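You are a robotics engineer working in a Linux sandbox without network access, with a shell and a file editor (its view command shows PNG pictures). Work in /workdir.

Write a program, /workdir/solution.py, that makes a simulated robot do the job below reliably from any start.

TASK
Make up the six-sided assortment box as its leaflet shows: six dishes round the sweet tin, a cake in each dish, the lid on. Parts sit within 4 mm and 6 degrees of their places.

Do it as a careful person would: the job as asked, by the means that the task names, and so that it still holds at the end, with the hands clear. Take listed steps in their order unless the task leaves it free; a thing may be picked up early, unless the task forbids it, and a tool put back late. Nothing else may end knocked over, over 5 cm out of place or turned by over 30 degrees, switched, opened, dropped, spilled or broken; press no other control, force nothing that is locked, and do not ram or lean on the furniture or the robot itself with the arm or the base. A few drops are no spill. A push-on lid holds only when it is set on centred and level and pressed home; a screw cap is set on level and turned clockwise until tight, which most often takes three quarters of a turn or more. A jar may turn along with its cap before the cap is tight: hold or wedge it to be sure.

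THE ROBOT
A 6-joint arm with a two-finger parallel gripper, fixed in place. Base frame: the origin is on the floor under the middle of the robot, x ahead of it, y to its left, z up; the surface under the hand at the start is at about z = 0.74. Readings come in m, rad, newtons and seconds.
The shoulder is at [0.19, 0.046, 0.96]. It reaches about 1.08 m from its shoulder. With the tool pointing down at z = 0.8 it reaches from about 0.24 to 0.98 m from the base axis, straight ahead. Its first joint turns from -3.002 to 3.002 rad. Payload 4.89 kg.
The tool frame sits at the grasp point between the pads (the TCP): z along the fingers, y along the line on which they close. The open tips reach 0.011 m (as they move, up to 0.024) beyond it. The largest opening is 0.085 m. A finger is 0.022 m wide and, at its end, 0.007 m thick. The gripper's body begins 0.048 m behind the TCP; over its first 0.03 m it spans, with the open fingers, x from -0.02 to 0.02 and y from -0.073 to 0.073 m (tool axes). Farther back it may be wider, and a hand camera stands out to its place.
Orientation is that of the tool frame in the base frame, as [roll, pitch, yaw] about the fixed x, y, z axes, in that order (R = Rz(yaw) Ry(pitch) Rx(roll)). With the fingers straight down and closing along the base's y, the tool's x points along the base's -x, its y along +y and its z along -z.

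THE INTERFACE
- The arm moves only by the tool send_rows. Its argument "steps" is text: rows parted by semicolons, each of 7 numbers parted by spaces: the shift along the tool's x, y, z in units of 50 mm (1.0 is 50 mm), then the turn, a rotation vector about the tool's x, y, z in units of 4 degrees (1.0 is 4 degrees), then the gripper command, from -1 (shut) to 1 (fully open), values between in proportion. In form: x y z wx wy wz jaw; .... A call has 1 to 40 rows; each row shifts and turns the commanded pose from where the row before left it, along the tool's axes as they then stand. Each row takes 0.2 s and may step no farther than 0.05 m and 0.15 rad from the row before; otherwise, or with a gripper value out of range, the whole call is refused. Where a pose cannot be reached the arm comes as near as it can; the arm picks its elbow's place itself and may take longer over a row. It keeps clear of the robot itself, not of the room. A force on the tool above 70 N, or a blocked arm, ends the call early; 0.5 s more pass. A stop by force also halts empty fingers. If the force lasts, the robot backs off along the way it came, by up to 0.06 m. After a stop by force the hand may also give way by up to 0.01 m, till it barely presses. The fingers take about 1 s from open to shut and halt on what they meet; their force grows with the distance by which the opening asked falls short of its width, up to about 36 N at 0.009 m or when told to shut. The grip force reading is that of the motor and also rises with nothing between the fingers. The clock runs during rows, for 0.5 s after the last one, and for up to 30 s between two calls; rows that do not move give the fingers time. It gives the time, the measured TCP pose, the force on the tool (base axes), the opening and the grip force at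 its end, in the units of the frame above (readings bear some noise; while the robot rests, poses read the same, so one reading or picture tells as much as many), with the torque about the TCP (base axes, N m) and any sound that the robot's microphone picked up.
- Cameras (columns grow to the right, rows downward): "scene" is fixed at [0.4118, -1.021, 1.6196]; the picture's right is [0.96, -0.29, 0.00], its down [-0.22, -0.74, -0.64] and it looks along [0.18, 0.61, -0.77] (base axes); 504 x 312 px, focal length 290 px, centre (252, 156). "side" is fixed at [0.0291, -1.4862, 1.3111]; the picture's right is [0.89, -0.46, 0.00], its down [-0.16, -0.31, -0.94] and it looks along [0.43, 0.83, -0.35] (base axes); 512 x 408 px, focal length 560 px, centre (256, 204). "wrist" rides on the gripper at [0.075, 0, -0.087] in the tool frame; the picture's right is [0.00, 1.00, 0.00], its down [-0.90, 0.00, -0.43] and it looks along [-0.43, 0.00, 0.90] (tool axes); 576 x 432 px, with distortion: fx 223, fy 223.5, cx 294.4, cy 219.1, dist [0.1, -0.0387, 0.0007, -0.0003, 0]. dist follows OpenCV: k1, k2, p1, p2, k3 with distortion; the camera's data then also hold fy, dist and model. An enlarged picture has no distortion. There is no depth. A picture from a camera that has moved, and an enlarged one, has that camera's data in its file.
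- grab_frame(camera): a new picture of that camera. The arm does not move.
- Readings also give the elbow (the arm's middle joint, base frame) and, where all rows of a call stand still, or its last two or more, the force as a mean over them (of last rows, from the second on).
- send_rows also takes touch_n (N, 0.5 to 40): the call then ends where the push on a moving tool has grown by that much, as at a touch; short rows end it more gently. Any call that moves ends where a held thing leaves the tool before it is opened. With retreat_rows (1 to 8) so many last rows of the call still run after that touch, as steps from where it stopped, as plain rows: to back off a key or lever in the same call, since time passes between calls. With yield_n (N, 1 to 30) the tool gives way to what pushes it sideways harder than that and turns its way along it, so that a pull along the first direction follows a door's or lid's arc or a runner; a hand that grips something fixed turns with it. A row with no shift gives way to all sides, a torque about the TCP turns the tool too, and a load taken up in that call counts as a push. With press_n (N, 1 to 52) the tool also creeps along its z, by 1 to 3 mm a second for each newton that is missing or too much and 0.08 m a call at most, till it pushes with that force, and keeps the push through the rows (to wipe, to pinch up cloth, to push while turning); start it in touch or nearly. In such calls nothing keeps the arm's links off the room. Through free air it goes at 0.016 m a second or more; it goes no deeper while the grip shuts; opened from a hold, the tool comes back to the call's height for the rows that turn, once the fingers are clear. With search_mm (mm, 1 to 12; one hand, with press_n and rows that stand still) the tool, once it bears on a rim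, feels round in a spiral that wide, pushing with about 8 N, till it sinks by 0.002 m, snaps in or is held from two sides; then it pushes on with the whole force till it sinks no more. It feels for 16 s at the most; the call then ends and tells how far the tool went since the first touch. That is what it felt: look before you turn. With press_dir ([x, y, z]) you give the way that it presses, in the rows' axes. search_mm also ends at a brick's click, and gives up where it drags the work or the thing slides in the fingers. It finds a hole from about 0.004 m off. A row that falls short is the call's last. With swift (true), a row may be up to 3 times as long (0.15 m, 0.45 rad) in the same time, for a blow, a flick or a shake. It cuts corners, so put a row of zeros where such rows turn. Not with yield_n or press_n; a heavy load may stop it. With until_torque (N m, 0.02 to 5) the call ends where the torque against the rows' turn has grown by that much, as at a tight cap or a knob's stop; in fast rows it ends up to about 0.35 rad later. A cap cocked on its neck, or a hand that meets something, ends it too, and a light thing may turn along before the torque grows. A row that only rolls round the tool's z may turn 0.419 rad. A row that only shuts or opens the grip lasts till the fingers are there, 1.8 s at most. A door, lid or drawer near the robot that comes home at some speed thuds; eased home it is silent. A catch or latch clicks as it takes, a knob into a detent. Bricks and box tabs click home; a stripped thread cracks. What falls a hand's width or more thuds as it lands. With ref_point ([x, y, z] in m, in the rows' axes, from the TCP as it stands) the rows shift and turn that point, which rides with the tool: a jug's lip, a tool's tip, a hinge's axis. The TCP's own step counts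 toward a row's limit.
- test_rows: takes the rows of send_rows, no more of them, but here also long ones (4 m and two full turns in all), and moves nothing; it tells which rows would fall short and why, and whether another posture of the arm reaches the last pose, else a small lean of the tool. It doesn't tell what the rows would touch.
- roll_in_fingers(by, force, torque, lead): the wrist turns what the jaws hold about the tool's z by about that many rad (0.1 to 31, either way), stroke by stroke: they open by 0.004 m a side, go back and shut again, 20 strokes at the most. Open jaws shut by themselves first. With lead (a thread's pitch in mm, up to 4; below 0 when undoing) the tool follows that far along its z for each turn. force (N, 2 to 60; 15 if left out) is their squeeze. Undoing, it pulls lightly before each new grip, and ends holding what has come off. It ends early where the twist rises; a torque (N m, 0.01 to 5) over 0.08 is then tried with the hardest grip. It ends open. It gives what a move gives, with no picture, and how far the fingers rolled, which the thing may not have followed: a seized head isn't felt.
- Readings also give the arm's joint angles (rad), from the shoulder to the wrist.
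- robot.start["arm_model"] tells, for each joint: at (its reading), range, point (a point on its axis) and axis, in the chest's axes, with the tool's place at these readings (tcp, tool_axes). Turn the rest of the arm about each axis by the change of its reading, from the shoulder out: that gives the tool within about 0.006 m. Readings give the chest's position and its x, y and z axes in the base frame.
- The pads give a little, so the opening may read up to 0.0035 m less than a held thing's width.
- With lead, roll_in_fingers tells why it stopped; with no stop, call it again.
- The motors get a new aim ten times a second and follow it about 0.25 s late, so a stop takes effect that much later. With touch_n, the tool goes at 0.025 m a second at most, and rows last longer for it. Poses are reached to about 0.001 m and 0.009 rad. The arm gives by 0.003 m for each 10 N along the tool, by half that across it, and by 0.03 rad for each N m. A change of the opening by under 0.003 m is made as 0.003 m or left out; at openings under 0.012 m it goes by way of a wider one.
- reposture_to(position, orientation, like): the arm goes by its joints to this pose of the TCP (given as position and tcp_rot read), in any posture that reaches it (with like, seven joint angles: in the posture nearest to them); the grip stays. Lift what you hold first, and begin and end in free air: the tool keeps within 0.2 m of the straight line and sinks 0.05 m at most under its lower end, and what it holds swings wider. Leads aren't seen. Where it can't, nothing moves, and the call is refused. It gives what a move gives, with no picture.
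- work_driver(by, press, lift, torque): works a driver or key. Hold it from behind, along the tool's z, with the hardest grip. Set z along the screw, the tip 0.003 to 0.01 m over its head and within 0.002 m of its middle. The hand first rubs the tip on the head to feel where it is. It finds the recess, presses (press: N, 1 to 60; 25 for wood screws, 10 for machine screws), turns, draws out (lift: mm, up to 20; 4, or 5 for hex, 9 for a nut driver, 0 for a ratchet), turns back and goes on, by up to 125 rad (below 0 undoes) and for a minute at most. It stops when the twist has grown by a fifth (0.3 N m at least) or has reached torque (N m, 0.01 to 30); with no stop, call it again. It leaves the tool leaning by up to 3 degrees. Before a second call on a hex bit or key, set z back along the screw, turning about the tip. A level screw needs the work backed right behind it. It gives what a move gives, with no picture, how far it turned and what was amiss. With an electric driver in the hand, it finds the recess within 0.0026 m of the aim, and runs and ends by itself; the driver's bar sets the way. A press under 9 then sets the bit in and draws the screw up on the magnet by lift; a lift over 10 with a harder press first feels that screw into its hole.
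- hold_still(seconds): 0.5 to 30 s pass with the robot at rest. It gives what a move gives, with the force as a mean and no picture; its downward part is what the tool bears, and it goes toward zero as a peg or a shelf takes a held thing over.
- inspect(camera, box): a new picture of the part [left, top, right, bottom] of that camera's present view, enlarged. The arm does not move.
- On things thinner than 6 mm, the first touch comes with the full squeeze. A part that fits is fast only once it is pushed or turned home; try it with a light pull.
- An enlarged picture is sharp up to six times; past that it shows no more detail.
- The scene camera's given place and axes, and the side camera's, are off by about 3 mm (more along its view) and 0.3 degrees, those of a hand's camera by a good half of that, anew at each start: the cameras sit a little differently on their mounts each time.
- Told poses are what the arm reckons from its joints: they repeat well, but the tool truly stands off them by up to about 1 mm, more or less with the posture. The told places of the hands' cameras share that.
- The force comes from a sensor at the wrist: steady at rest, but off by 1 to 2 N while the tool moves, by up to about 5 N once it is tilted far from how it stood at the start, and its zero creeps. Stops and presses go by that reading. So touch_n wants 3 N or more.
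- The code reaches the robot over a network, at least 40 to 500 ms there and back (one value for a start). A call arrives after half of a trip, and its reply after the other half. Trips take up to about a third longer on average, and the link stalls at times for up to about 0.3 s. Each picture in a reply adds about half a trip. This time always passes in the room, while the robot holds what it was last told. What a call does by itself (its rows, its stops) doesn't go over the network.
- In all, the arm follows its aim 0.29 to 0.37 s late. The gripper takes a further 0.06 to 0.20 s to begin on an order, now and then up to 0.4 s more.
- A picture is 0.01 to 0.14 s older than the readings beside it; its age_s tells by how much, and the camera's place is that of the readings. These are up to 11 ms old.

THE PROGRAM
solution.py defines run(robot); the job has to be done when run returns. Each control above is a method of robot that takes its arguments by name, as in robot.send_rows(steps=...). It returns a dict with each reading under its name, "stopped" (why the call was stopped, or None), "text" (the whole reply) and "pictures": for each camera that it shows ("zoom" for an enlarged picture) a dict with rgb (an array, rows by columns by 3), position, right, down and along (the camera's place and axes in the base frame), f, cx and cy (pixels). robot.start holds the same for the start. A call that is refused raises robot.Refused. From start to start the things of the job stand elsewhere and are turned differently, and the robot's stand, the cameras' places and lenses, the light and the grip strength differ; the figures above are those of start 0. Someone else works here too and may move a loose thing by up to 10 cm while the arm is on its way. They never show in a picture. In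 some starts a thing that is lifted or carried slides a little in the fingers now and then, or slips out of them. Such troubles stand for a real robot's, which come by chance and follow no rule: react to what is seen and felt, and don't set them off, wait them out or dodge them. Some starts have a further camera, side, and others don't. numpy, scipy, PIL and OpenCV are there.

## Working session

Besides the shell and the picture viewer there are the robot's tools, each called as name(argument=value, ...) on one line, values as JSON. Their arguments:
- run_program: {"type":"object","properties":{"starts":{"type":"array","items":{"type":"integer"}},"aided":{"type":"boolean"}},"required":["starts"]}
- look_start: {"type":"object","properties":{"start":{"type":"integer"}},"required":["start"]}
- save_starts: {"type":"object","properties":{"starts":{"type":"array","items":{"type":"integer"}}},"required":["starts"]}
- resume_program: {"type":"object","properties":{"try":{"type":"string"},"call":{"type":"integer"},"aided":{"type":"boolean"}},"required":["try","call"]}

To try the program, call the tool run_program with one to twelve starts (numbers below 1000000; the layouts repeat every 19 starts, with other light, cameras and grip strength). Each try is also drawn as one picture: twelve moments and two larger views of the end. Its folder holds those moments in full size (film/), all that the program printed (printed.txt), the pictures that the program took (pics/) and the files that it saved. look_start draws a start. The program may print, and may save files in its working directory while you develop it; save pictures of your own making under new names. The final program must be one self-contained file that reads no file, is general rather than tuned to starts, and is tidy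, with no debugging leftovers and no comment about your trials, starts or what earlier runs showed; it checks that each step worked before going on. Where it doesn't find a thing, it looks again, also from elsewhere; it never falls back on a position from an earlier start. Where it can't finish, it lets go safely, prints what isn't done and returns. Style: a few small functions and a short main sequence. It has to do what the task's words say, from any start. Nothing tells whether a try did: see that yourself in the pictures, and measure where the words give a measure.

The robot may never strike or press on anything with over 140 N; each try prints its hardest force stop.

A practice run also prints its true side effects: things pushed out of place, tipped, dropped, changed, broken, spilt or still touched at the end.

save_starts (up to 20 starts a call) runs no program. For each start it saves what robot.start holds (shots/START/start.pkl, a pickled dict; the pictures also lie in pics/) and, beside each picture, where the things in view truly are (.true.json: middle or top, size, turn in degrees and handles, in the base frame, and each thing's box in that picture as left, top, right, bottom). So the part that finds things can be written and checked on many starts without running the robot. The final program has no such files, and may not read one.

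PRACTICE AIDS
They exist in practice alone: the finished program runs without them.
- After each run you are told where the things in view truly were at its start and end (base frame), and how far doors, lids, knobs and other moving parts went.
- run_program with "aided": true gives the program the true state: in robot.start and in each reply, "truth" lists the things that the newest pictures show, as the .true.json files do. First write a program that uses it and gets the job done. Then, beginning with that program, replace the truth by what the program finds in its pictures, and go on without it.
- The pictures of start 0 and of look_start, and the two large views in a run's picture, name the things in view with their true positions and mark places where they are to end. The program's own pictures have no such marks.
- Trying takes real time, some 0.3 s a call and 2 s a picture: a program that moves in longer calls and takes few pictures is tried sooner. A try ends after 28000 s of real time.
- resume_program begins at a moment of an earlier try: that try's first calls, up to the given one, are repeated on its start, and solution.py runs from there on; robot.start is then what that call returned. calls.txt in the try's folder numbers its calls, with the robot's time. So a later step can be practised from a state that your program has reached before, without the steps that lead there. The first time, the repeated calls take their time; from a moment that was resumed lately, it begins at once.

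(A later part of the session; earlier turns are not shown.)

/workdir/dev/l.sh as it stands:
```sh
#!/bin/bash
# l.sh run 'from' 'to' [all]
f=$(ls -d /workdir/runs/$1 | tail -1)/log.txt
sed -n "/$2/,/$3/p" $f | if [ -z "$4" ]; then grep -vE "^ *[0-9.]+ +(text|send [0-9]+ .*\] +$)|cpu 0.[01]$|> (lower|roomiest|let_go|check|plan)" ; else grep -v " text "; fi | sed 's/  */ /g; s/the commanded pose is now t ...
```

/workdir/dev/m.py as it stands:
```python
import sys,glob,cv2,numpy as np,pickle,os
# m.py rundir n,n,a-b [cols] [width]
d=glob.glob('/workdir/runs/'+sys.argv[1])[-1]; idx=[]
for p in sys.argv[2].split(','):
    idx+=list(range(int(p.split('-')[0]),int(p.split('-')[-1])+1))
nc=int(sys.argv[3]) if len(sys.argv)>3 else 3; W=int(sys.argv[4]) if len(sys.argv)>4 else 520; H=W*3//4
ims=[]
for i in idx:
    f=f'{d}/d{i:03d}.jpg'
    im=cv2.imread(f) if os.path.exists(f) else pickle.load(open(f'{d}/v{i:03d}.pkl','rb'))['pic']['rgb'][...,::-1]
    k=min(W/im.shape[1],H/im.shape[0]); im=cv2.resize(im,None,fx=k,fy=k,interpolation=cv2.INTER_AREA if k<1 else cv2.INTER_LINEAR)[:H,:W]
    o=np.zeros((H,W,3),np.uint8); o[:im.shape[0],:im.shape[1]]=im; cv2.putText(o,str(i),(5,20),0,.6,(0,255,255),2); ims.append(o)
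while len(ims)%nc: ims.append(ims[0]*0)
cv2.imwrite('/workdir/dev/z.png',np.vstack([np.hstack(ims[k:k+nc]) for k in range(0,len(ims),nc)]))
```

run_program(starts=[19,20,21,22,23,24,25,26,27,28])

```text
start 19: the program ran to its end; ended at 726 s after 423 calls; force stops 0; side effects: none; picture: runs/015_start19/film.png
truly, at the start (base frame, m): assortment box base middle [0.811, -0.381, 0.752], turned -94.0 degrees; wedge dish middle [0.597, -0.171, 0.749], turned 66.0 degrees; wedge dish middle [0.528, 0.0, 0.749], turned 147.0 degrees; wedge dish middle [0.733, -0.123, 0.749], turned 84.0 degrees; wedge dish middle [0.719, 0.049, 0.749], turned -70.0 degrees; wedge dish middle [0.89, -0.146, 0.749], turned -79.0 degrees; wedge dish middle [0.87, 0.008, 0.749], turned 106.0 degrees; lotus cake middle [0.583, -0.328, 0.755], turned 160.0 degrees; mung bean cake middle [0.531, -0.761, 0.755], turned -84.0 degrees; taro cake middle [0.497, -0.364, 0.755], turned -162.0 degrees; lotus cake middle [0.61, -0.439, 0.761], turned 158.0 degrees; mung bean cake middle [0.478, -0.48, 0.755], turned -153.0 degrees; taro cake middle [0.522, -0.678, 0.755], turned -97.0 degrees; round sweet tin middle [0.83, -0.674, 0.762], turned -88.0 degrees; assortment box lid middle [0.83, -0.635, 0.778], turned -60.0 degrees; flat sweet carton middle [0.79, 0.22, 0.785], turned 0.0 degrees
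truly, at the end (base frame, m): assortment box base middle [0.81, -0.382, 0.752], turned -94.0 degrees; wedge dish middle [0.85, -0.324, 0.754], turned -34.0 degrees; wedge dish middle [0.88, -0.387, 0.754], turned -94.0 degrees; wedge dish middle [0.74, -0.376, 0.754], turned 86.0 degrees; wedge dish middle [0.78, -0.319, 0.754], turned 26.0 degrees; wedge dish middle [0.841, -0.444, 0.754], turned -155.0 degrees; wedge dish middle [0.77, -0.439, 0.754], turned 146.0 degrees; lotus cake middle [0.885, -0.387, 0.764], turned 146.0 degrees; mung bean cake middle [0.768, -0.444, 0.764], turned -97.0 degrees; taro cake middle [0.777, -0.314, 0.764], turned -155.0 degrees; lotus cake middle [0.735, -0.376, 0.764], turned 147.0 degrees; mung bean cake middle [0.851, -0.32, 0.764], turned -154.0 degrees; taro cake middle [0.842, -0.45, 0.764], turned -94.0 degrees; round sweet tin middle [0.808, -0.381, 0.767], turned -95.0 degrees; assortment box lid middle [0.81, -0.382, 0.79], turned -34.0 degrees; assortment box leaflet middle [1.064, -0.35, 0.873], turned -90.0 degrees
Part 1: the move was stopped: stopped in row 20: the held thing left the tool; the commanded pose is now the measured one.
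Part 1: the move was stopped: stopped in row 18: the held thing left the tool; the commanded pose is now the measured one.
t 725.3 views 132 packed 14

start 20: the program ran to its end; ended at 1180 s after 636 calls; force stops 0; side effects: none; picture: runs/015_start20/film.png
truly, at the start (base frame, m): assortment box base middle [0.763, 0.089, 0.752], turned -93.0 degrees; wedge dish middle [0.531, 0.35, 0.749], turned -59.0 degrees; wedge dish middle [0.545, 0.501, 0.749], turned 90.0 degrees; wedge dish middle [0.716, 0.319, 0.749], turned 103.0 degrees; wedge dish middle [0.689, 0.478, 0.749], turned -112.0 degrees; wedge dish middle [0.834, 0.323, 0.749], turned -91.0 degrees; wedge dish middle [0.928, 0.479, 0.749], turned 118.0 degrees; lotus cake middle [0.462, 0.142, 0.755], turned -150.0 degrees; mung bean cake middle [0.485, -0.144, 0.755], turned 123.0 degrees; taro cake middle [0.576, -0.241, 0.761], turned -174.0 degrees; lotus cake middle [0.482, -0.009, 0.755], turned -22.0 degrees; mung bean cake middle [0.587, 0.163, 0.755], turned 31.0 degrees; taro cake middle [0.547, -0.307, 0.76], turned 100.0 degrees; round sweet tin middle [0.783, -0.224, 0.762], turned -93.0 degrees; assortment box lid middle [0.78, -0.185, 0.778], turned -60.0 degrees; cake board middle [0.582, -0.11, 0.743], turned -90.0 degrees
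truly, at the end (base frame, m): assortment box base middle [0.764, 0.09, 0.752], turned -94.0 degrees; wedge dish middle [0.834, 0.085, 0.754], turned -94.0 degrees; wedge dish middle [0.804, 0.147, 0.754], turned -34.0 degrees; wedge dish middle [0.734, 0.153, 0.754], turned 26.0 degrees; wedge dish middle [0.695, 0.096, 0.754], turned 86.0 degrees; wedge dish middle [0.724, 0.032, 0.754], turned 146.0 degrees; wedge dish middle [0.739, 0.381, 0.749], turned 118.0 degrees; lotus cake middle [0.462, 0.142, 0.755], turned -150.0 degrees; mung bean cake middle [0.485, -0.144, 0.755], turned 123.0 degrees; taro cake middle [0.576, -0.241, 0.761], turned -174.0 degrees; lotus cake middle [0.482, -0.009, 0.755], turned -22.0 degrees; mung bean cake middle [0.587, 0.163, 0.755], turned 31.0 degrees; taro cake middle [0.547, -0.307, 0.76], turned 100.0 degrees; round sweet tin middle [0.783, -0.224, 0.762], turned -93.0 degrees; assortment box lid middle [0.78, -0.185, 0.778], turned -60.0 degrees; flat sweet carton middle [0.74, 0.67, 0.785], turned 0.0 degrees
Part 6: the dish hangs askew in the fingers.
Part 6: the dish hangs askew in the fingers.
Part 6: the dish hangs askew in the fingers.
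Part 6: the dish hangs askew in the fingers.
Part 6: the dish hangs askew in the fingers.
Part 6: the dish hangs askew in the fingers.
Part 6: the dish hangs askew in the fingers.
Part 6: the dish hangs askew in the fingers.
Part 6: the dish hangs askew in the fingers.
Not done: the dish could not be put in its place.
t 1180.4 views 231 packed 5

start 21: the program ran to its end; ended at 615 s after 374 calls; force stops 0; side effects: none; picture: runs/015_start21/film.png
truly, at the start (base frame, m): assortment box base middle [0.766, -0.304, 0.752], turned -88.0 degrees; wedge dish middle [0.431, -0.099, 0.749], turned 153.0 degrees; wedge dish middle [0.464, 0.072, 0.749], turned 165.0 degrees; wedge dish middle [0.693, -0.071, 0.749], turned 100.0 degrees; wedge dish middle [0.656, 0.1, 0.749], turned -56.0 degrees; wedge dish middle [0.83, -0.015, 0.749], turned 24.0 degrees; wedge dish middle [0.991, 0.067, 0.749], turned 159.0 degrees; lotus cake middle [0.573, -0.2, 0.755], turned 140.0 degrees; mung bean cake middle [0.395, -0.523, 0.755], turned -20.0 degrees; taro cake middle [0.601, -0.302, 0.761], turned 2.0 degrees; lotus cake middle [0.429, -0.435, 0.755], turned 60.0 degrees; mung bean cake middle [0.478, -0.248, 0.755], turned 115.0 degrees; taro cake middle [0.471, -0.733, 0.755], turned -140.0 degrees; round sweet tin middle [0.739, -0.636, 0.762], turned -68.0 degrees; assortment box lid middle [0.78, -0.585, 0.778], turned -60.0 degrees; cake board middle [0.582, -0.51, 0.743], turned -90.0 degrees
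truly, at the end (base frame, m): assortment box base middle [0.767, -0.304, 0.752], turned -88.0 degrees; wedge dish middle [0.837, -0.303, 0.754], turned -88.0 degrees; wedge dish middle [0.801, -0.243, 0.754], turned -28.0 degrees; wedge dish middle [0.697, -0.307, 0.754], turned 92.0 degrees; wedge dish middle [0.73, -0.244, 0.754], turned 32.0 degrees; wedge dish middle [0.733, -0.365, 0.754], turned 152.0 degrees; wedge dish middle [0.804, -0.363, 0.754], turned -148.0 degrees; lotus cake middle [0.842, -0.302, 0.764], turned 149.0 degrees; mung bean cake middle [0.732, -0.371, 0.764], turned -27.0 degrees; taro cake middle [0.728, -0.241, 0.764], turned -27.0 degrees; lotus cake middle [0.693, -0.307, 0.764], turned 32.0 degrees; mung bean cake middle [0.802, -0.237, 0.764], turned 92.0 degrees; taro cake middle [0.807, -0.368, 0.764], turned -147.0 degrees; round sweet tin middle [0.766, -0.303, 0.767], turned -68.0 degrees; assortment box lid middle [0.767, -0.305, 0.79], turned -88.0 degrees; assortment box leaflet middle [1.014, -0.3, 0.873], turned -90.0 degrees
Part 1: the dish no longer lies where it was.
t 615.2 views 112 packed 14

start 22: the program ran to its end; ended at 556 s after 316 calls; force stops 0; side effects: none; picture: runs/015_start22/film.png
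truly, at the start (base frame, m): assortment box base middle [0.827, -0.025, 0.752], turned -87.0 degrees; wedge dish middle [0.527, 0.121, 0.749], turned 26.0 degrees; wedge dish middle [0.54, 0.262, 0.749], turned 179.0 degrees; wedge dish middle [0.695, 0.196, 0.749], turned 150.0 degrees; wedge dish middle [0.68, 0.395, 0.749], turned -30.0 degrees; wedge dish middle [0.855, 0.226, 0.749], turned -115.0 degrees; wedge dish middle [1.013, 0.332, 0.749], turned -101.0 degrees; lotus cake middle [0.654, 0.007, 0.761], turned 173.0 degrees; mung bean cake middle [0.624, -0.33, 0.761], turned 88.0 degrees; taro cake middle [0.632, -0.172, 0.761], turned -90.0 degrees; lotus cake middle [0.589, -0.461, 0.755], turned 4.0 degrees; mung bean cake middle [0.522, -0.092, 0.755], turned -39.0 degrees; taro cake middle [0.504, -0.18, 0.755], turned -103.0 degrees; round sweet tin middle [0.524, -0.331, 0.762], turned 42.0 degrees; assortment box lid middle [0.83, -0.285, 0.778], turned -60.0 degrees; cake board middle [0.632, -0.21, 0.743], turned -90.0 degrees
truly, at the end (base frame, m): assortment box base middle [0.828, -0.024, 0.752], turned -88.0 degrees; wedge dish middle [0.898, -0.02, 0.754], turned -88.0 degrees; wedge dish middle [0.861, 0.038, 0.754], turned -28.0 degrees; wedge dish middle [0.791, 0.036, 0.754], turned 32.0 degrees; wedge dish middle [0.758, -0.027, 0.754], turned 92.0 degrees; wedge dish middle [0.795, -0.084, 0.754], turned 152.0 degrees; wedge dish middle [0.866, -0.082, 0.754], turned -148.0 degrees; lotus cake middle [0.905, -0.02, 0.764], turned -148.0 degrees; mung bean cake middle [0.794, -0.09, 0.764], turned 93.0 degrees; taro cake middle [0.868, -0.087, 0.764], turned -89.0 degrees; lotus cake middle [0.754, -0.027, 0.764], turned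 -28.0 degrees; mung bean cake middle [0.863, 0.042, 0.764], turned -29.0 degrees; taro cake middle [0.789, 0.04, 0.764], turned -84.0 degrees; round sweet tin middle [0.828, -0.024, 0.767], turned 39.0 degrees; assortment box lid middle [0.828, -0.024, 0.79], turned -88.0 degrees; assortment box leaflet middle [1.064, 0.0, 0.873], turned -90.0 degrees
Part 1: the move was stopped: stopped in row 5: the held thing left the tool; the commanded pose is now the measured one.
t 555.4 views 93 packed 14

start 23: the program ran to its end; ended at 833 s after 442 calls; force stops 0; side effects: none; picture: runs/015_start23/film.png
truly, at the start (base frame, m): assortment box base middle [0.819, -0.053, 0.752], turned -88.0 degrees; wedge dish middle [0.61, 0.175, 0.749], turned -116.0 degrees; wedge dish middle [0.648, 0.328, 0.749], turned 89.0 degrees; wedge dish middle [0.784, 0.189, 0.749], turned -92.0 degrees; wedge dish middle [0.766, 0.346, 0.749], turned 111.0 degrees; wedge dish middle [0.901, 0.181, 0.749], turned 101.0 degrees; wedge dish middle [0.915, 0.336, 0.749], turned -3.0 degrees; lotus cake middle [0.588, -0.317, 0.758], turned 86.0 degrees; mung bean cake middle [0.592, -0.377, 0.759], turned -90.0 degrees; taro cake middle [0.607, -0.173, 0.761], turned -2.0 degrees; lotus cake middle [0.54, -0.203, 0.755], turned 115.0 degrees; mung bean cake middle [0.544, 0.034, 0.755], turned -130.0 degrees; taro cake middle [0.479, -0.37, 0.755], turned 155.0 degrees; round sweet tin middle [0.85, -0.383, 0.762], turned -81.0 degrees; assortment box lid middle [0.83, -0.335, 0.778], turned -60.0 degrees; cake board middle [0.632, -0.26, 0.743], turned -90.0 degrees
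truly, at the end (base frame, m): assortment box base middle [0.821, -0.052, 0.752], turned -88.0 degrees; wedge dish middle [0.89, -0.048, 0.754], turned -88.0 degrees; wedge dish middle [0.853, 0.01, 0.754], turned -28.0 degrees; wedge dish middle [0.784, 0.008, 0.754], turned 32.0 degrees; wedge dish middle [0.751, -0.054, 0.754], turned 92.0 degrees; wedge dish middle [0.787, -0.114, 0.754], turned 152.0 degrees; wedge dish middle [0.859, -0.111, 0.754], turned -148.0 degrees; lotus cake middle [0.588, -0.317, 0.758], turned 86.0 degrees; mung bean cake middle [0.592, -0.377, 0.759], turned -90.0 degrees; taro cake middle [0.607, -0.173, 0.761], turned -2.0 degrees; lotus cake middle [0.897, -0.05, 0.764], turned 91.0 degrees; mung bean cake middle [0.544, 0.034, 0.755], turned -130.0 degrees; taro cake middle [0.479, -0.37, 0.755], turned 155.0 degrees; round sweet tin middle [0.82, -0.051, 0.767], turned -79.0 degrees; assortment box lid middle [0.656, 0.193, 0.778], turned -61.0 degrees; assortment box leaflet middle [1.066, -0.051, 0.873], turned -90.0 degrees
Part 3: the move was stopped: stopped in row 5: the held thing left the tool; the commanded pose is now the measured one.
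Not done: the lotus could not be put in its place.
t 833.3 views 134 packed 7

start 24: the program ran to its end; ended at 1442 s after 942 calls; force stops 0; side effects: none; picture: runs/015_start24/film.png
truly, at the start (base frame, m): assortment box base middle [0.752, 0.093, 0.752], turned -88.0 degrees; wedge dish middle [0.472, 0.282, 0.749], turned -90.0 degrees; wedge dish middle [0.559, 0.481, 0.749], turned 30.0 degrees; wedge dish middle [0.691, 0.318, 0.749], turned 107.0 degrees; wedge dish middle [0.718, 0.502, 0.749], turned -77.0 degrees; wedge dish middle [0.827, 0.339, 0.749], turned 74.0 degrees; wedge dish middle [0.987, 0.433, 0.749], turned -136.0 degrees; lotus cake middle [0.504, 0.112, 0.755], turned 172.0 degrees; mung bean cake middle [0.582, -0.224, 0.761], turned -90.0 degrees; taro cake middle [0.496, -0.077, 0.755], turned -126.0 degrees; lotus cake middle [0.504, -0.17, 0.755], turned -111.0 degrees; mung bean cake middle [0.494, 0.001, 0.755], turned -49.0 degrees; taro cake middle [0.504, -0.258, 0.755], turned 114.0 degrees; round sweet tin middle [0.428, -0.216, 0.762], turned 95.0 degrees; assortment box lid middle [0.78, -0.185, 0.778], turned -60.0 degrees; cake board middle [0.582, -0.11, 0.743], turned -90.0 degrees
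truly, at the end (base frame, m): assortment box base middle [0.753, 0.094, 0.752], turned -89.0 degrees; wedge dish middle [0.823, 0.095, 0.754], turned -89.0 degrees; wedge dish middle [0.787, 0.155, 0.754], turned -29.0 degrees; wedge dish middle [0.718, 0.154, 0.754], turned 31.0 degrees; wedge dish middle [0.683, 0.093, 0.754], turned 91.0 degrees; wedge dish middle [0.72, 0.032, 0.754], turned 151.0 degrees; wedge dish middle [0.79, 0.034, 0.754], turned -149.0 degrees; lotus cake middle [0.504, 0.112, 0.755], turned 172.0 degrees; mung bean cake middle [0.582, -0.224, 0.761], turned -90.0 degrees; taro cake middle [0.496, -0.077, 0.755], turned -126.0 degrees; lotus cake middle [0.504, -0.17, 0.755], turned -111.0 degrees; mung bean cake middle [0.494, 0.001, 0.755], turned -49.0 degrees; taro cake middle [0.504, -0.258, 0.755], turned 114.0 degrees; round sweet tin middle [0.428, -0.216, 0.762], turned 95.0 degrees; assortment box lid middle [0.78, -0.185, 0.778], turned -60.0 degrees; cake board middle [0.582, -0.11, 0.743], turned -90.0 degrees
Part 3: the move was stopped: stopped in row 5: the held thing left the tool; the commanded pose is now the measured one.
Part 6: the dish hangs askew in the fingers.
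Part 6: the move was stopped: stopped in row 5: the held thing left the tool; the commanded pose is now the measured one.
Part 7: no tin was found.
Part 7: no tin was found.
Part 7: no tin was found.
Part 7: no tin was found.
Part 7: no tin was found.
Part 7: no tin was found.
Part 7: no tin was found.
Part 7: no tin was found.
Part 7: no tin was found.
Part 7: no tin was found.
Not done: the tin could not be put in its place.
t 1442.3 views 400 packed 6

start 25: the program ran to its end; ended at 934 s after 500 calls; force stops 0; side effects: none; picture: runs/015_start25/film.png
truly, at the start (base frame, m): assortment box base middle [0.768, -0.329, 0.752], turned -87.0 degrees; wedge dish middle [0.455, -0.205, 0.749], turned -179.0 degrees; wedge dish middle [0.614, 0.078, 0.749], turned 96.0 degrees; wedge dish middle [0.708, -0.085, 0.749], turned -172.0 degrees; wedge dish middle [0.74, 0.049, 0.749], turned -87.0 degrees; wedge dish middle [0.398, -0.074, 0.749], turned -82.0 degrees; wedge dish middle [1.017, -0.003, 0.749], turned -103.0 degrees; lotus cake middle [0.587, -0.364, 0.761], turned -98.0 degrees; mung bean cake middle [0.54, -0.463, 0.759], turned 75.0 degrees; taro cake middle [0.491, -0.318, 0.755], turned -124.0 degrees; lotus cake middle [0.483, -0.75, 0.755], turned 176.0 degrees; mung bean cake middle [0.479, -0.393, 0.755], turned -71.0 degrees; taro cake middle [0.451, -0.647, 0.755], turned 104.0 degrees; round sweet tin middle [0.71, -0.749, 0.762], turned -56.0 degrees; assortment box lid middle [0.78, -0.585, 0.778], turned -60.0 degrees; flat sweet carton middle [0.74, 0.27, 0.785], turned 0.0 degrees
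truly, at the end (base frame, m): assortment box base middle [0.77, -0.329, 0.752], turned -88.0 degrees; wedge dish middle [0.84, -0.327, 0.754], turned -88.0 degrees; wedge dish middle [0.733, -0.269, 0.754], turned 32.0 degrees; wedge dish middle [0.7, -0.331, 0.754], turned 92.0 degrees; wedge dish middle [0.737, -0.391, 0.754], turned 152.0 degrees; wedge dish middle [0.802, -0.267, 0.754], turned -28.0 degrees; wedge dish middle [0.808, -0.387, 0.754], turned -148.0 degrees; lotus cake middle [0.845, -0.326, 0.764], turned -87.0 degrees; mung bean cake middle [0.54, -0.463, 0.759], turned 75.0 degrees; taro cake middle [0.731, -0.266, 0.764], turned -148.0 degrees; lotus cake middle [0.695, -0.332, 0.764], turned 152.0 degrees; mung bean cake middle [0.804, -0.262, 0.764], turned -88.0 degrees; taro cake middle [0.451, -0.647, 0.755], turned 104.0 degrees; round sweet tin middle [0.769, -0.328, 0.767], turned -57.0 degrees; assortment box lid middle [0.78, -0.585, 0.778], turned -60.0 degrees; cake board middle [0.582, -0.51, 0.743], turned -90.0 degrees
Part 5: the move was stopped: stopped in row 9: the held thing left the tool; the commanded pose is now the measured one.
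Part 11: the lotus no longer lies where it was.
Part 11: the lotus no longer lies where it was.
Part 11: the lotus no longer lies where it was.
Part 11: the lotus no longer lies where it was.
Part 11: the lotus no longer lies where it was.
Part 11: the lotus no longer lies where it was.
Part 11: the lotus no longer lies where it was.
Not done: the lotus could not be put in its place.
t 933.6 views 173 packed 10

start 26: the program ran to its end; ended at 1300 s after 707 calls; force stops 0; side effects: none; picture: runs/015_start26/film.png
truly, at the start (base frame, m): assortment box base middle [0.691, 0.38, 0.752], turned -48.0 degrees; wedge dish middle [0.345, 0.393, 0.749], turned -11.0 degrees; wedge dish middle [0.247, 0.514, 0.749], turned -111.0 degrees; wedge dish middle [0.465, 0.499, 0.749], turned 127.0 degrees; wedge dish middle [0.365, 0.663, 0.749], turned -54.0 degrees; wedge dish middle [0.575, 0.614, 0.749], turned -46.0 degrees; wedge dish middle [0.58, 0.83, 0.749], turned -42.0 degrees; lotus cake middle [0.492, 0.341, 0.755], turned -146.0 degrees; mung bean cake middle [0.614, 0.075, 0.755], turned 118.0 degrees; taro cake middle [0.441, 0.217, 0.755], turned -163.0 degrees; lotus cake middle [0.728, 0.095, 0.761], turned -45.0 degrees; mung bean cake middle [0.603, 0.225, 0.761], turned -140.0 degrees; taro cake middle [0.801, -0.114, 0.755], turned -161.0 degrees; round sweet tin middle [0.722, -0.063, 0.762], turned -159.0 degrees; assortment box lid middle [0.895, 0.208, 0.778], turned -15.0 degrees; flat sweet carton middle [0.262, 0.785, 0.785], turned 45.0 degrees
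truly, at the end (base frame, m): assortment box base middle [0.688, 0.38, 0.752], turned -49.0 degrees; wedge dish middle [0.741, 0.426, 0.754], turned -49.0 degrees; wedge dish middle [0.675, 0.449, 0.754], turned 11.0 degrees; wedge dish middle [0.621, 0.402, 0.754], turned 71.0 degrees; wedge dish middle [0.635, 0.335, 0.754], turned 132.0 degrees; wedge dish middle [0.7, 0.312, 0.754], turned -168.0 degrees; wedge dish middle [0.617, 0.907, 0.749], turned -42.0 degrees; lotus cake middle [0.492, 0.341, 0.755], turned -146.0 degrees; mung bean cake middle [0.614, 0.075, 0.755], turned 118.0 degrees; taro cake middle [0.441, 0.217, 0.755], turned -163.0 degrees; lotus cake middle [0.728, 0.095, 0.761], turned -45.0 degrees; mung bean cake middle [0.603, 0.225, 0.761], turned -140.0 degrees; taro cake middle [0.801, -0.114, 0.755], turned -161.0 degrees; round sweet tin middle [0.722, -0.063, 0.762], turned -159.0 degrees; assortment box lid middle [0.895, 0.208, 0.778], turned -15.0 degrees; cake board middle [0.701, 0.121, 0.743], turned -45.0 degrees
Part 2: the move was stopped: stopped in row 5: the held thing left the tool; the commanded pose is now the measured one.
Part 2: the move was stopped: stopped in row 5: the held thing left the tool; the commanded pose is now the measured one.
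Part 5: the move was stopped: stopped in row 5: the held thing left the tool; the commanded pose is now the measured one.
Part 6: the dish no longer lies where it was.
Part 6: the dish cannot be moved aside.
Part 6: the dish cannot be moved aside.
Part 6: the dish cannot be moved aside.
Part 6: the dish cannot be moved aside.
Part 6: the dish cannot be moved aside.
Part 6: the dish cannot be moved aside.
Part 6: the dish cannot be moved aside.
Part 6: the dish cannot be moved aside.
Part 6: the dish hangs askew in the fingers.
Not done: the dish could not be put in its place.
t 1299.5 views 292 packed 5

start 27: the program ran to its end; ended at 616 s after 378 calls; force stops 0; side effects: none; picture: runs/015_start27/film.png
truly, at the start (base frame, m): assortment box base middle [0.816, -0.133, 0.752], turned -88.0 degrees; wedge dish middle [0.66, 0.152, 0.749], turned -84.0 degrees; wedge dish middle [0.427, 0.194, 0.749], turned -97.0 degrees; wedge dish middle [0.585, 0.007, 0.749], turned -3.0 degrees; wedge dish middle [0.82, 0.3, 0.749], turned -89.0 degrees; wedge dish middle [0.905, 0.11, 0.749], turned -93.0 degrees; wedge dish middle [1.032, 0.279, 0.749], turned 57.0 degrees; lotus cake middle [0.75, 0.067, 0.755], turned 57.0 degrees; mung bean cake middle [0.511, -0.427, 0.755], turned 17.0 degrees; taro cake middle [0.477, -0.224, 0.755], turned 130.0 degrees; lotus cake middle [0.507, -0.108, 0.755], turned -50.0 degrees; mung bean cake middle [0.552, 0.112, 0.755], turned -19.0 degrees; taro cake middle [0.599, -0.195, 0.76], turned 55.0 degrees; round sweet tin middle [0.814, -0.462, 0.762], turned -53.0 degrees; assortment box lid middle [0.83, -0.385, 0.778], turned -60.0 degrees; cake board middle [0.632, -0.31, 0.743], turned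 -90.0 degrees
truly, at the end (base frame, m): assortment box base middle [0.817, -0.131, 0.752], turned -88.0 degrees; wedge dish middle [0.78, -0.072, 0.754], turned 32.0 degrees; wedge dish middle [0.887, -0.128, 0.754], turned -88.0 degrees; wedge dish middle [0.849, -0.068, 0.754], turned -28.0 degrees; wedge dish middle [0.748, -0.133, 0.754], turned 92.0 degrees; wedge dish middle [0.784, -0.192, 0.754], turned 152.0 degrees; wedge dish middle [0.854, -0.19, 0.754], turned -148.0 degrees; lotus cake middle [0.743, -0.134, 0.764], turned 33.0 degrees; mung bean cake middle [0.783, -0.197, 0.764], turned 33.0 degrees; taro cake middle [0.777, -0.067, 0.764], turned 92.0 degrees; lotus cake middle [0.892, -0.126, 0.764], turned -87.0 degrees; mung bean cake middle [0.853, -0.063, 0.764], turned -28.0 degrees; taro cake middle [0.858, -0.193, 0.764], turned 33.0 degrees; round sweet tin middle [0.818, -0.129, 0.767], turned -55.0 degrees; assortment box lid middle [0.818, -0.13, 0.79], turned -88.0 degrees; assortment box leaflet middle [1.064, -0.1, 0.873], turned -90.0 degrees
Part 2: the dish no longer lies where it was.
t 616.0 views 119 packed 14

start 28: the program ran to its end; ended at 484 s after 290 calls; force stops 0; side effects: none; picture: runs/015_start28/film.png
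truly, at the start (base frame, m): assortment box base middle [0.87, -0.201, 0.752], turned -89.0 degrees; wedge dish middle [0.622, -0.008, 0.749], turned 88.0 degrees; wedge dish middle [0.56, 0.179, 0.749], turned -7.0 degrees; wedge dish middle [0.836, 0.025, 0.749], turned 91.0 degrees; wedge dish middle [0.773, 0.195, 0.749], turned -83.0 degrees; wedge dish middle [0.948, 0.029, 0.749], turned -101.0 degrees; wedge dish middle [0.893, 0.204, 0.749], turned 84.0 degrees; lotus cake middle [0.555, -0.212, 0.755], turned 66.0 degrees; mung bean cake middle [0.648, -0.373, 0.76], turned 8.0 degrees; taro cake middle [0.472, -0.363, 0.755], turned -141.0 degrees; lotus cake middle [0.663, -0.121, 0.755], turned 139.0 degrees; mung bean cake middle [0.569, -0.29, 0.755], turned -10.0 degrees; taro cake middle [0.668, -0.63, 0.761], turned 141.0 degrees; round sweet tin middle [0.773, -0.594, 0.762], turned -121.0 degrees; assortment box lid middle [0.88, -0.485, 0.778], turned -60.0 degrees; cake board middle [0.682, -0.41, 0.743], turned -90.0 degrees
truly, at the end (base frame, m): assortment box base middle [0.871, -0.201, 0.752], turned -89.0 degrees; wedge dish middle [0.905, -0.14, 0.754], turned -29.0 degrees; wedge dish middle [0.941, -0.199, 0.754], turned -89.0 degrees; wedge dish middle [0.801, -0.201, 0.754], turned 91.0 degrees; wedge dish middle [0.835, -0.14, 0.754], turned 31.0 degrees; wedge dish middle [0.906, -0.261, 0.754], turned -149.0 degrees; wedge dish middle [0.836, -0.261, 0.754], turned 151.0 degrees; lotus cake middle [0.945, -0.2, 0.764], turned 90.0 degrees; mung bean cake middle [0.833, -0.265, 0.764], turned 31.0 degrees; taro cake middle [0.834, -0.136, 0.764], turned -150.0 degrees; lotus cake middle [0.795, -0.202, 0.764], turned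 150.0 degrees; mung bean cake middle [0.908, -0.136, 0.764], turned -29.0 degrees; taro cake middle [0.908, -0.266, 0.764], turned 150.0 degrees; round sweet tin middle [0.87, -0.201, 0.767], turned -123.0 degrees; assortment box lid middle [0.871, -0.201, 0.79], turned -30.0 degrees; assortment box leaflet middle [1.114, -0.2, 0.873], turned -90.0 degrees
t 483.9 views 83 packed 14
```

```bash
cd /workdir && echo == 20; W=150 dev/l.sh 015_start20 'fill 5' 'XXXX' | grep -v "loose\|survey\|refind" | head -34; echo == 23;  W=150 dev/l.sh 015_start23 'fill 7' 'XXXX' | grep -E "check|pattern|let_go" | head -14; echo == 25; W=150 dev/l.sh 015_start25 'fill 10' 'XXXX' | grep -E "check|pattern|let_go|fit.*(lotus)|plan|!" | head -30
```

```text
== 20
 222.4 > fill 5
 222.4 > examine dish(929.1 478.2 z0.0 y-156.0 t0.0)
 227.4 fit#39 examine dish(929.4 478.5 z0.0 y-151.5 t0.0) q1.00 d [-0.5 -0.1 0. ] [ 0. 0. -1.5]
 227.4 < examine dish(929.4 478.5 z0.0 y-151.5 t0.0) cpu 0.4
 227.4 > set_aside dish(929.4 478.5 z0.0 y-151.5 t0.0)
 252.6 > examine lid(781.4 -184.3 z0.0 y0.0 t0.0)
 261.2 fit#47 examine knob(780.0 -186.2 z0.0 y0.0 t0.0) q0.79 d [-0.4 0. 0. ] [0. 0. 0.]
 261.2 fit#47 examine lid(780.0 -186.2 z0.0 y30.8 t0.0) q0.19 d [-0. -0. 0.] [0. 0. 0.8]
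 261.2 < examine lid(780.0 -186.2 z0.0 y30.8 t0.0) cpu 0.2
 261.2 > examine dish(929.4 478.5 z0.0 y-151.5 t0.0)
 267.3 fit#48 examine dish(929.1 478.6 z0.0 y-151.5 t0.0) q0.89 d [ 0.3 -0.2 0. ] [ 0. 0. -1.5]
 267.3 < examine dish(929.1 478.6 z0.0 y-151.5 t0.0) cpu 0.4
 267.3 > pick_up dish(929.1 478.6 z0.0 y-151.5 t0.0) [900 513 z33.8 h-0.03 l0.60 r-0.12]
 275.0 fit#49 pick_up dish(929.2 478.6 z0.0 y-151.5 t0.0) q0.95 d [-0.1 0.1 0. ] [0. 0. 0.]
 277.5 send 7 [900 513 z33.8 h-0.03 l0.60 r-0.12] gap 26/25.7 F0.0 err [ 0.2 -0.1 0.1] [-2. 4.8 -2.5] f [1.9 1.5 1. ] T 
 282.1 fit#50 see_held dish(929.3 478.4 z44.9 y-151.6 t1.2) q0.32 d [-0.1 -0. -0. ] [-0.7 -0.8 -0.2]
 282.1 ! pick_up the dish hangs askew in the fingers
 282.1 ! set_aside the dish hangs askew in the fingers
 282.1 > free_hand
 290.7 send 12 [901 513 z33.9 h-0.02 l0.60 r-0.13] gap 0/2.7 F22.5 err [-0.4 0.9 0.6] [-3.2 -2.2 -1.2] f [2.4 0.7 0.5] T 
 316.1 > examine lid(779.6 -186.4 z0.0 y0.0 t0.0)
 325.3 fit#58 examine knob(780.1 -186.1 z0.0 y0.0 t0.0) q0.79 d [-0.5 0.3 0. ] [0. 0. 0.]
 325.3 fit#58 examine lid(780.0 -186.1 z0.0 y30.6 t0.0) q0.27 d [-0. 0. 0.] [0. 0. 0.6]
 325.3 < examine lid(780.0 -186.1 z0.0 y30.6 t0.0) cpu 0.2
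 325.3 > examine dish(928.6 478.6 z0.0 y-156.0 t0.0)
 331.4 fit#59 examine dish(929.2 479.0 z0.0 y-151.2 t0.0) q0.89 d [-0.7 -0.1 0. ] [ 0. 0. -1.2]
 331.4 < examine dish(929.2 479.0 z0.0 y-151.2 t0.0) cpu 0.5
 331.4 > set_aside dish(929.2 479.0 z0.0 y-151.2 t0.0)
 353.0 > examine lid(779.7 -186.4 z0.0 y0.0 t0.0)
 360.1 fit#67 examine knob(780.4 -185.7 z0.0 y0.0 t0.0) q0.92 d [0.7 0.7 0. ] [0. 0. 0.]
 360.1 fit#67 examine lid(780.4 -185.7 z0.0 y28.6 t0.0) q0.35 d [-0. -0. 0.] [ 0. 0. -1.4]
 360.1 < examine lid(780.4 -185.7 z0.0 y28.6 t0.0) cpu 0.2
 360.1 > examine dish(929.2 479.0 z0.0 y-151.2 t0.0)
 365.6 fit#68 examine dish(929.2 479.1 z0.0 y-151.2 t0.0) q0.89 d [-0.1 -0. 0. ] [ 0. 0. -1.2]
== 23
 505.2 pattern lotus(540.3 -203.6 z-1.3 y25.0 t0.0)
 535.2 fit#89 check lotus(894.8 -49.3 z8.1 y-0.0 t0.0) q0.54 d [5.8 1.5 0.1] [ 0. 0. -0.]
 535.2 pattern lotus(892.0 -50.3 z8.3 y3.0 t9.1)
 535.2 < check (lotus(892.0 -50.3 z8.3 y3.0 t9.1), False) cpu 0.2
 540.0 pattern lotus(895.6 -49.2 z8.1 y2.0 t0.0)
 570.8 fit#94 check lotus(894.3 -48.9 z8.0 y-0.0 t0.0) q0.29 d [4.2 1. 0. ] [ 0. 0. -0.]
 575.4 pattern lotus(895.7 -48.9 z5.0 y2.0 t0.0)
 603.0 fit#99 check lotus(892.9 -49.6 z8.0 y0.0 t0.0) q0.12 d [2.8 1.5 0. ] [0. 0. 0.]
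 607.6 pattern lotus(896.2 -49.0 z4.9 y2.0 t0.0)
 635.4 fit#104 check lotus(895.9 -48.9 z8.0 y0.0 t0.0) q0.46 d [4.8 1. 0. ] [0. 0. 0.]
 640.0 pattern lotus(896.6 -48.7 z5.0 y2.0 t0.0)
 667.0 fit#109 check lotus(894.3 -49.6 z8.0 y0.0 t0.0) q0.25 d [4.3 1.3 0. ] [0. 0. 0.]
 671.6 pattern lotus(895.8 -49.1 z5.1 y1.0 t0.0)
 700.7 fit#114 check lotus(893.4 -49.4 z8.0 y0.0 t0.0) q0.17 d [3.2 1.5 0. ] [0. 0. 0.]
== 25
 584.1 fit#97 examine lotus(483.3 -750.5 z-0.9 y0.0 t0.0) q1.00 d [-0.4 -0.3 -0.9] [0. 0. 0.]
 584.1 pattern lotus(483.3 -750.5 z-0.9 y26.0 t0.0)
 584.1 < plan ([483 -751 z40.1 h-2.09 l0.00 r0.00], lotus(695.5 -332.5 z8.0 y2.5 t0.0)) cpu 0.2
 587.5 fit#98 pick_up lotus(483.2 -750.6 z-0.3 y26.0 t0.0) q0.83 d [-0.1 -0. 0.6] [0. 0. 0.]
 617.1 fit#101 check lotus(696.1 -333.3 z8.0 y0.0 t0.0) q0.58 d [-4.9 -0.9 0. ] [0. 0. 0.]
 617.1 pattern lotus(696.1 -333.3 z8.0 y7.0 t0.0)
 617.1 < check (lotus(696.1 -333.3 z8.0 y7.0 t0.0), False) cpu 0.2
 620.2 fit#102 examine lotus(695.8 -333.2 z5.8 y0.0 t0.0) q1.00 d [-0.5 0.5 -3.7] [0. 0. 0.]
 620.2 pattern lotus(695.8 -333.2 z5.8 y7.0 t0.0)
 624.7 fit#103 pick_up lotus(695.7 -333.2 z7.4 y7.0 t0.0) q0.71 d [-0.1 -0. 1.6] [0. 0. 0.]
 649.4 fit#106 check lotus(695.6 -333.0 z8.0 y0.0 t0.0) q0.46 d [-3.8 1.1 0. ] [0. 0. 0.]
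 652.6 fit#107 examine lotus(695.0 -332.9 z3.7 y0.0 t0.0) q0.75 d [ 0.4 -0.5 -4. ] [0. 0. 0.]
 652.6 pattern lotus(695.0 -332.9 z3.7 y2.0 t0.0)
 657.4 fit#108 pick_up lotus(694.8 -332.9 z6.9 y2.0 t0.0) q0.46 d [-0.2 0. 3.2] [0. 0. 0.]
 682.0 fit#111 check lotus(695.4 -332.3 z8.0 y0.0 t0.0) q0.38 d [-2.8 -1.1 0. ] [0. 0. 0.]
 685.0 fit#112 examine lotus(695.0 -332.2 z3.6 y0.0 t0.0) q0.75 d [-0.4 0.4 -4.4] [0. 0. 0.]
 685.0 pattern lotus(695.0 -332.2 z3.6 y2.0 t0.0)
 688.8 fit#113 pick_up lotus(694.7 -332.2 z7.2 y2.0 t0.0) q0.42 d [-0.3 0. 3.6] [0. 0. 0.]
 688.8 ! pick_up the lotus no longer lies where it was
 727.9 fit#122 examine lotus(695.1 -332.0 z2.4 y0.0 t0.0) q0.79 d [-0.1 -0.1 -3.6] [0. 0. 0.]
 727.9 pattern lotus(695.1 -332.0 z2.4 y2.0 t0.0)
 732.6 fit#123 pick_up lotus(695.4 -331.9 z6.7 y2.0 t0.0) q0.42 d [0.2 0.1 4.2] [0. 0. 0.]
 732.6 ! pick_up the lotus no longer lies where it was
 768.4 fit#132 examine lotus(694.8 -332.2 z2.0 y0.0 t0.0) q0.83 d [ 0.2 0.6 -4. ] [0. 0. 0.]
 768.4 pattern lotus(694.8 -332.2 z2.0 y2.0 t0.0)
 771.9 fit#133 pick_up lotus(695.0 -332.3 z6.5 y2.0 t0.0) q0.25 d [ 0.1 -0.2 4.5] [0. 0. 0.]
 771.9 ! pick_up the lotus no longer lies where it was
 808.3 fit#142 examine lotus(695.1 -332.6 z1.9 y0.0 t0.0) q0.83 d [-0.5 0.3 -4.1] [0. 0. 0.]
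 808.3 pattern lotus(695.1 -332.6 z1.9 y2.0 t0.0)
 812.0 fit#143 pick_up lotus(695.2 -332.6 z6.0 y2.0 t0.0) q0.25 d [0.1 0. 4.1] [0. 0. 0.]
```

```bash
cd /workdir && python dev/m.py 015_start25 97,98,102,103,112,113,142,143 4 390; cp dev/z.png dev/z1.png; python dev/m.py 015_start23 89,94,99,104 4 390; cp dev/z.png dev/z2.png;  python dev/m.py 015_start20 49,50,48,47 4 390; python -c "
import cv2,numpy as np
cv2.imwrite('dev/z.png',np.vstack([cv2.imread('dev/'+f) for f in ('z1.png','z2.png','z.png')]))"
```

```text
(no output)
```

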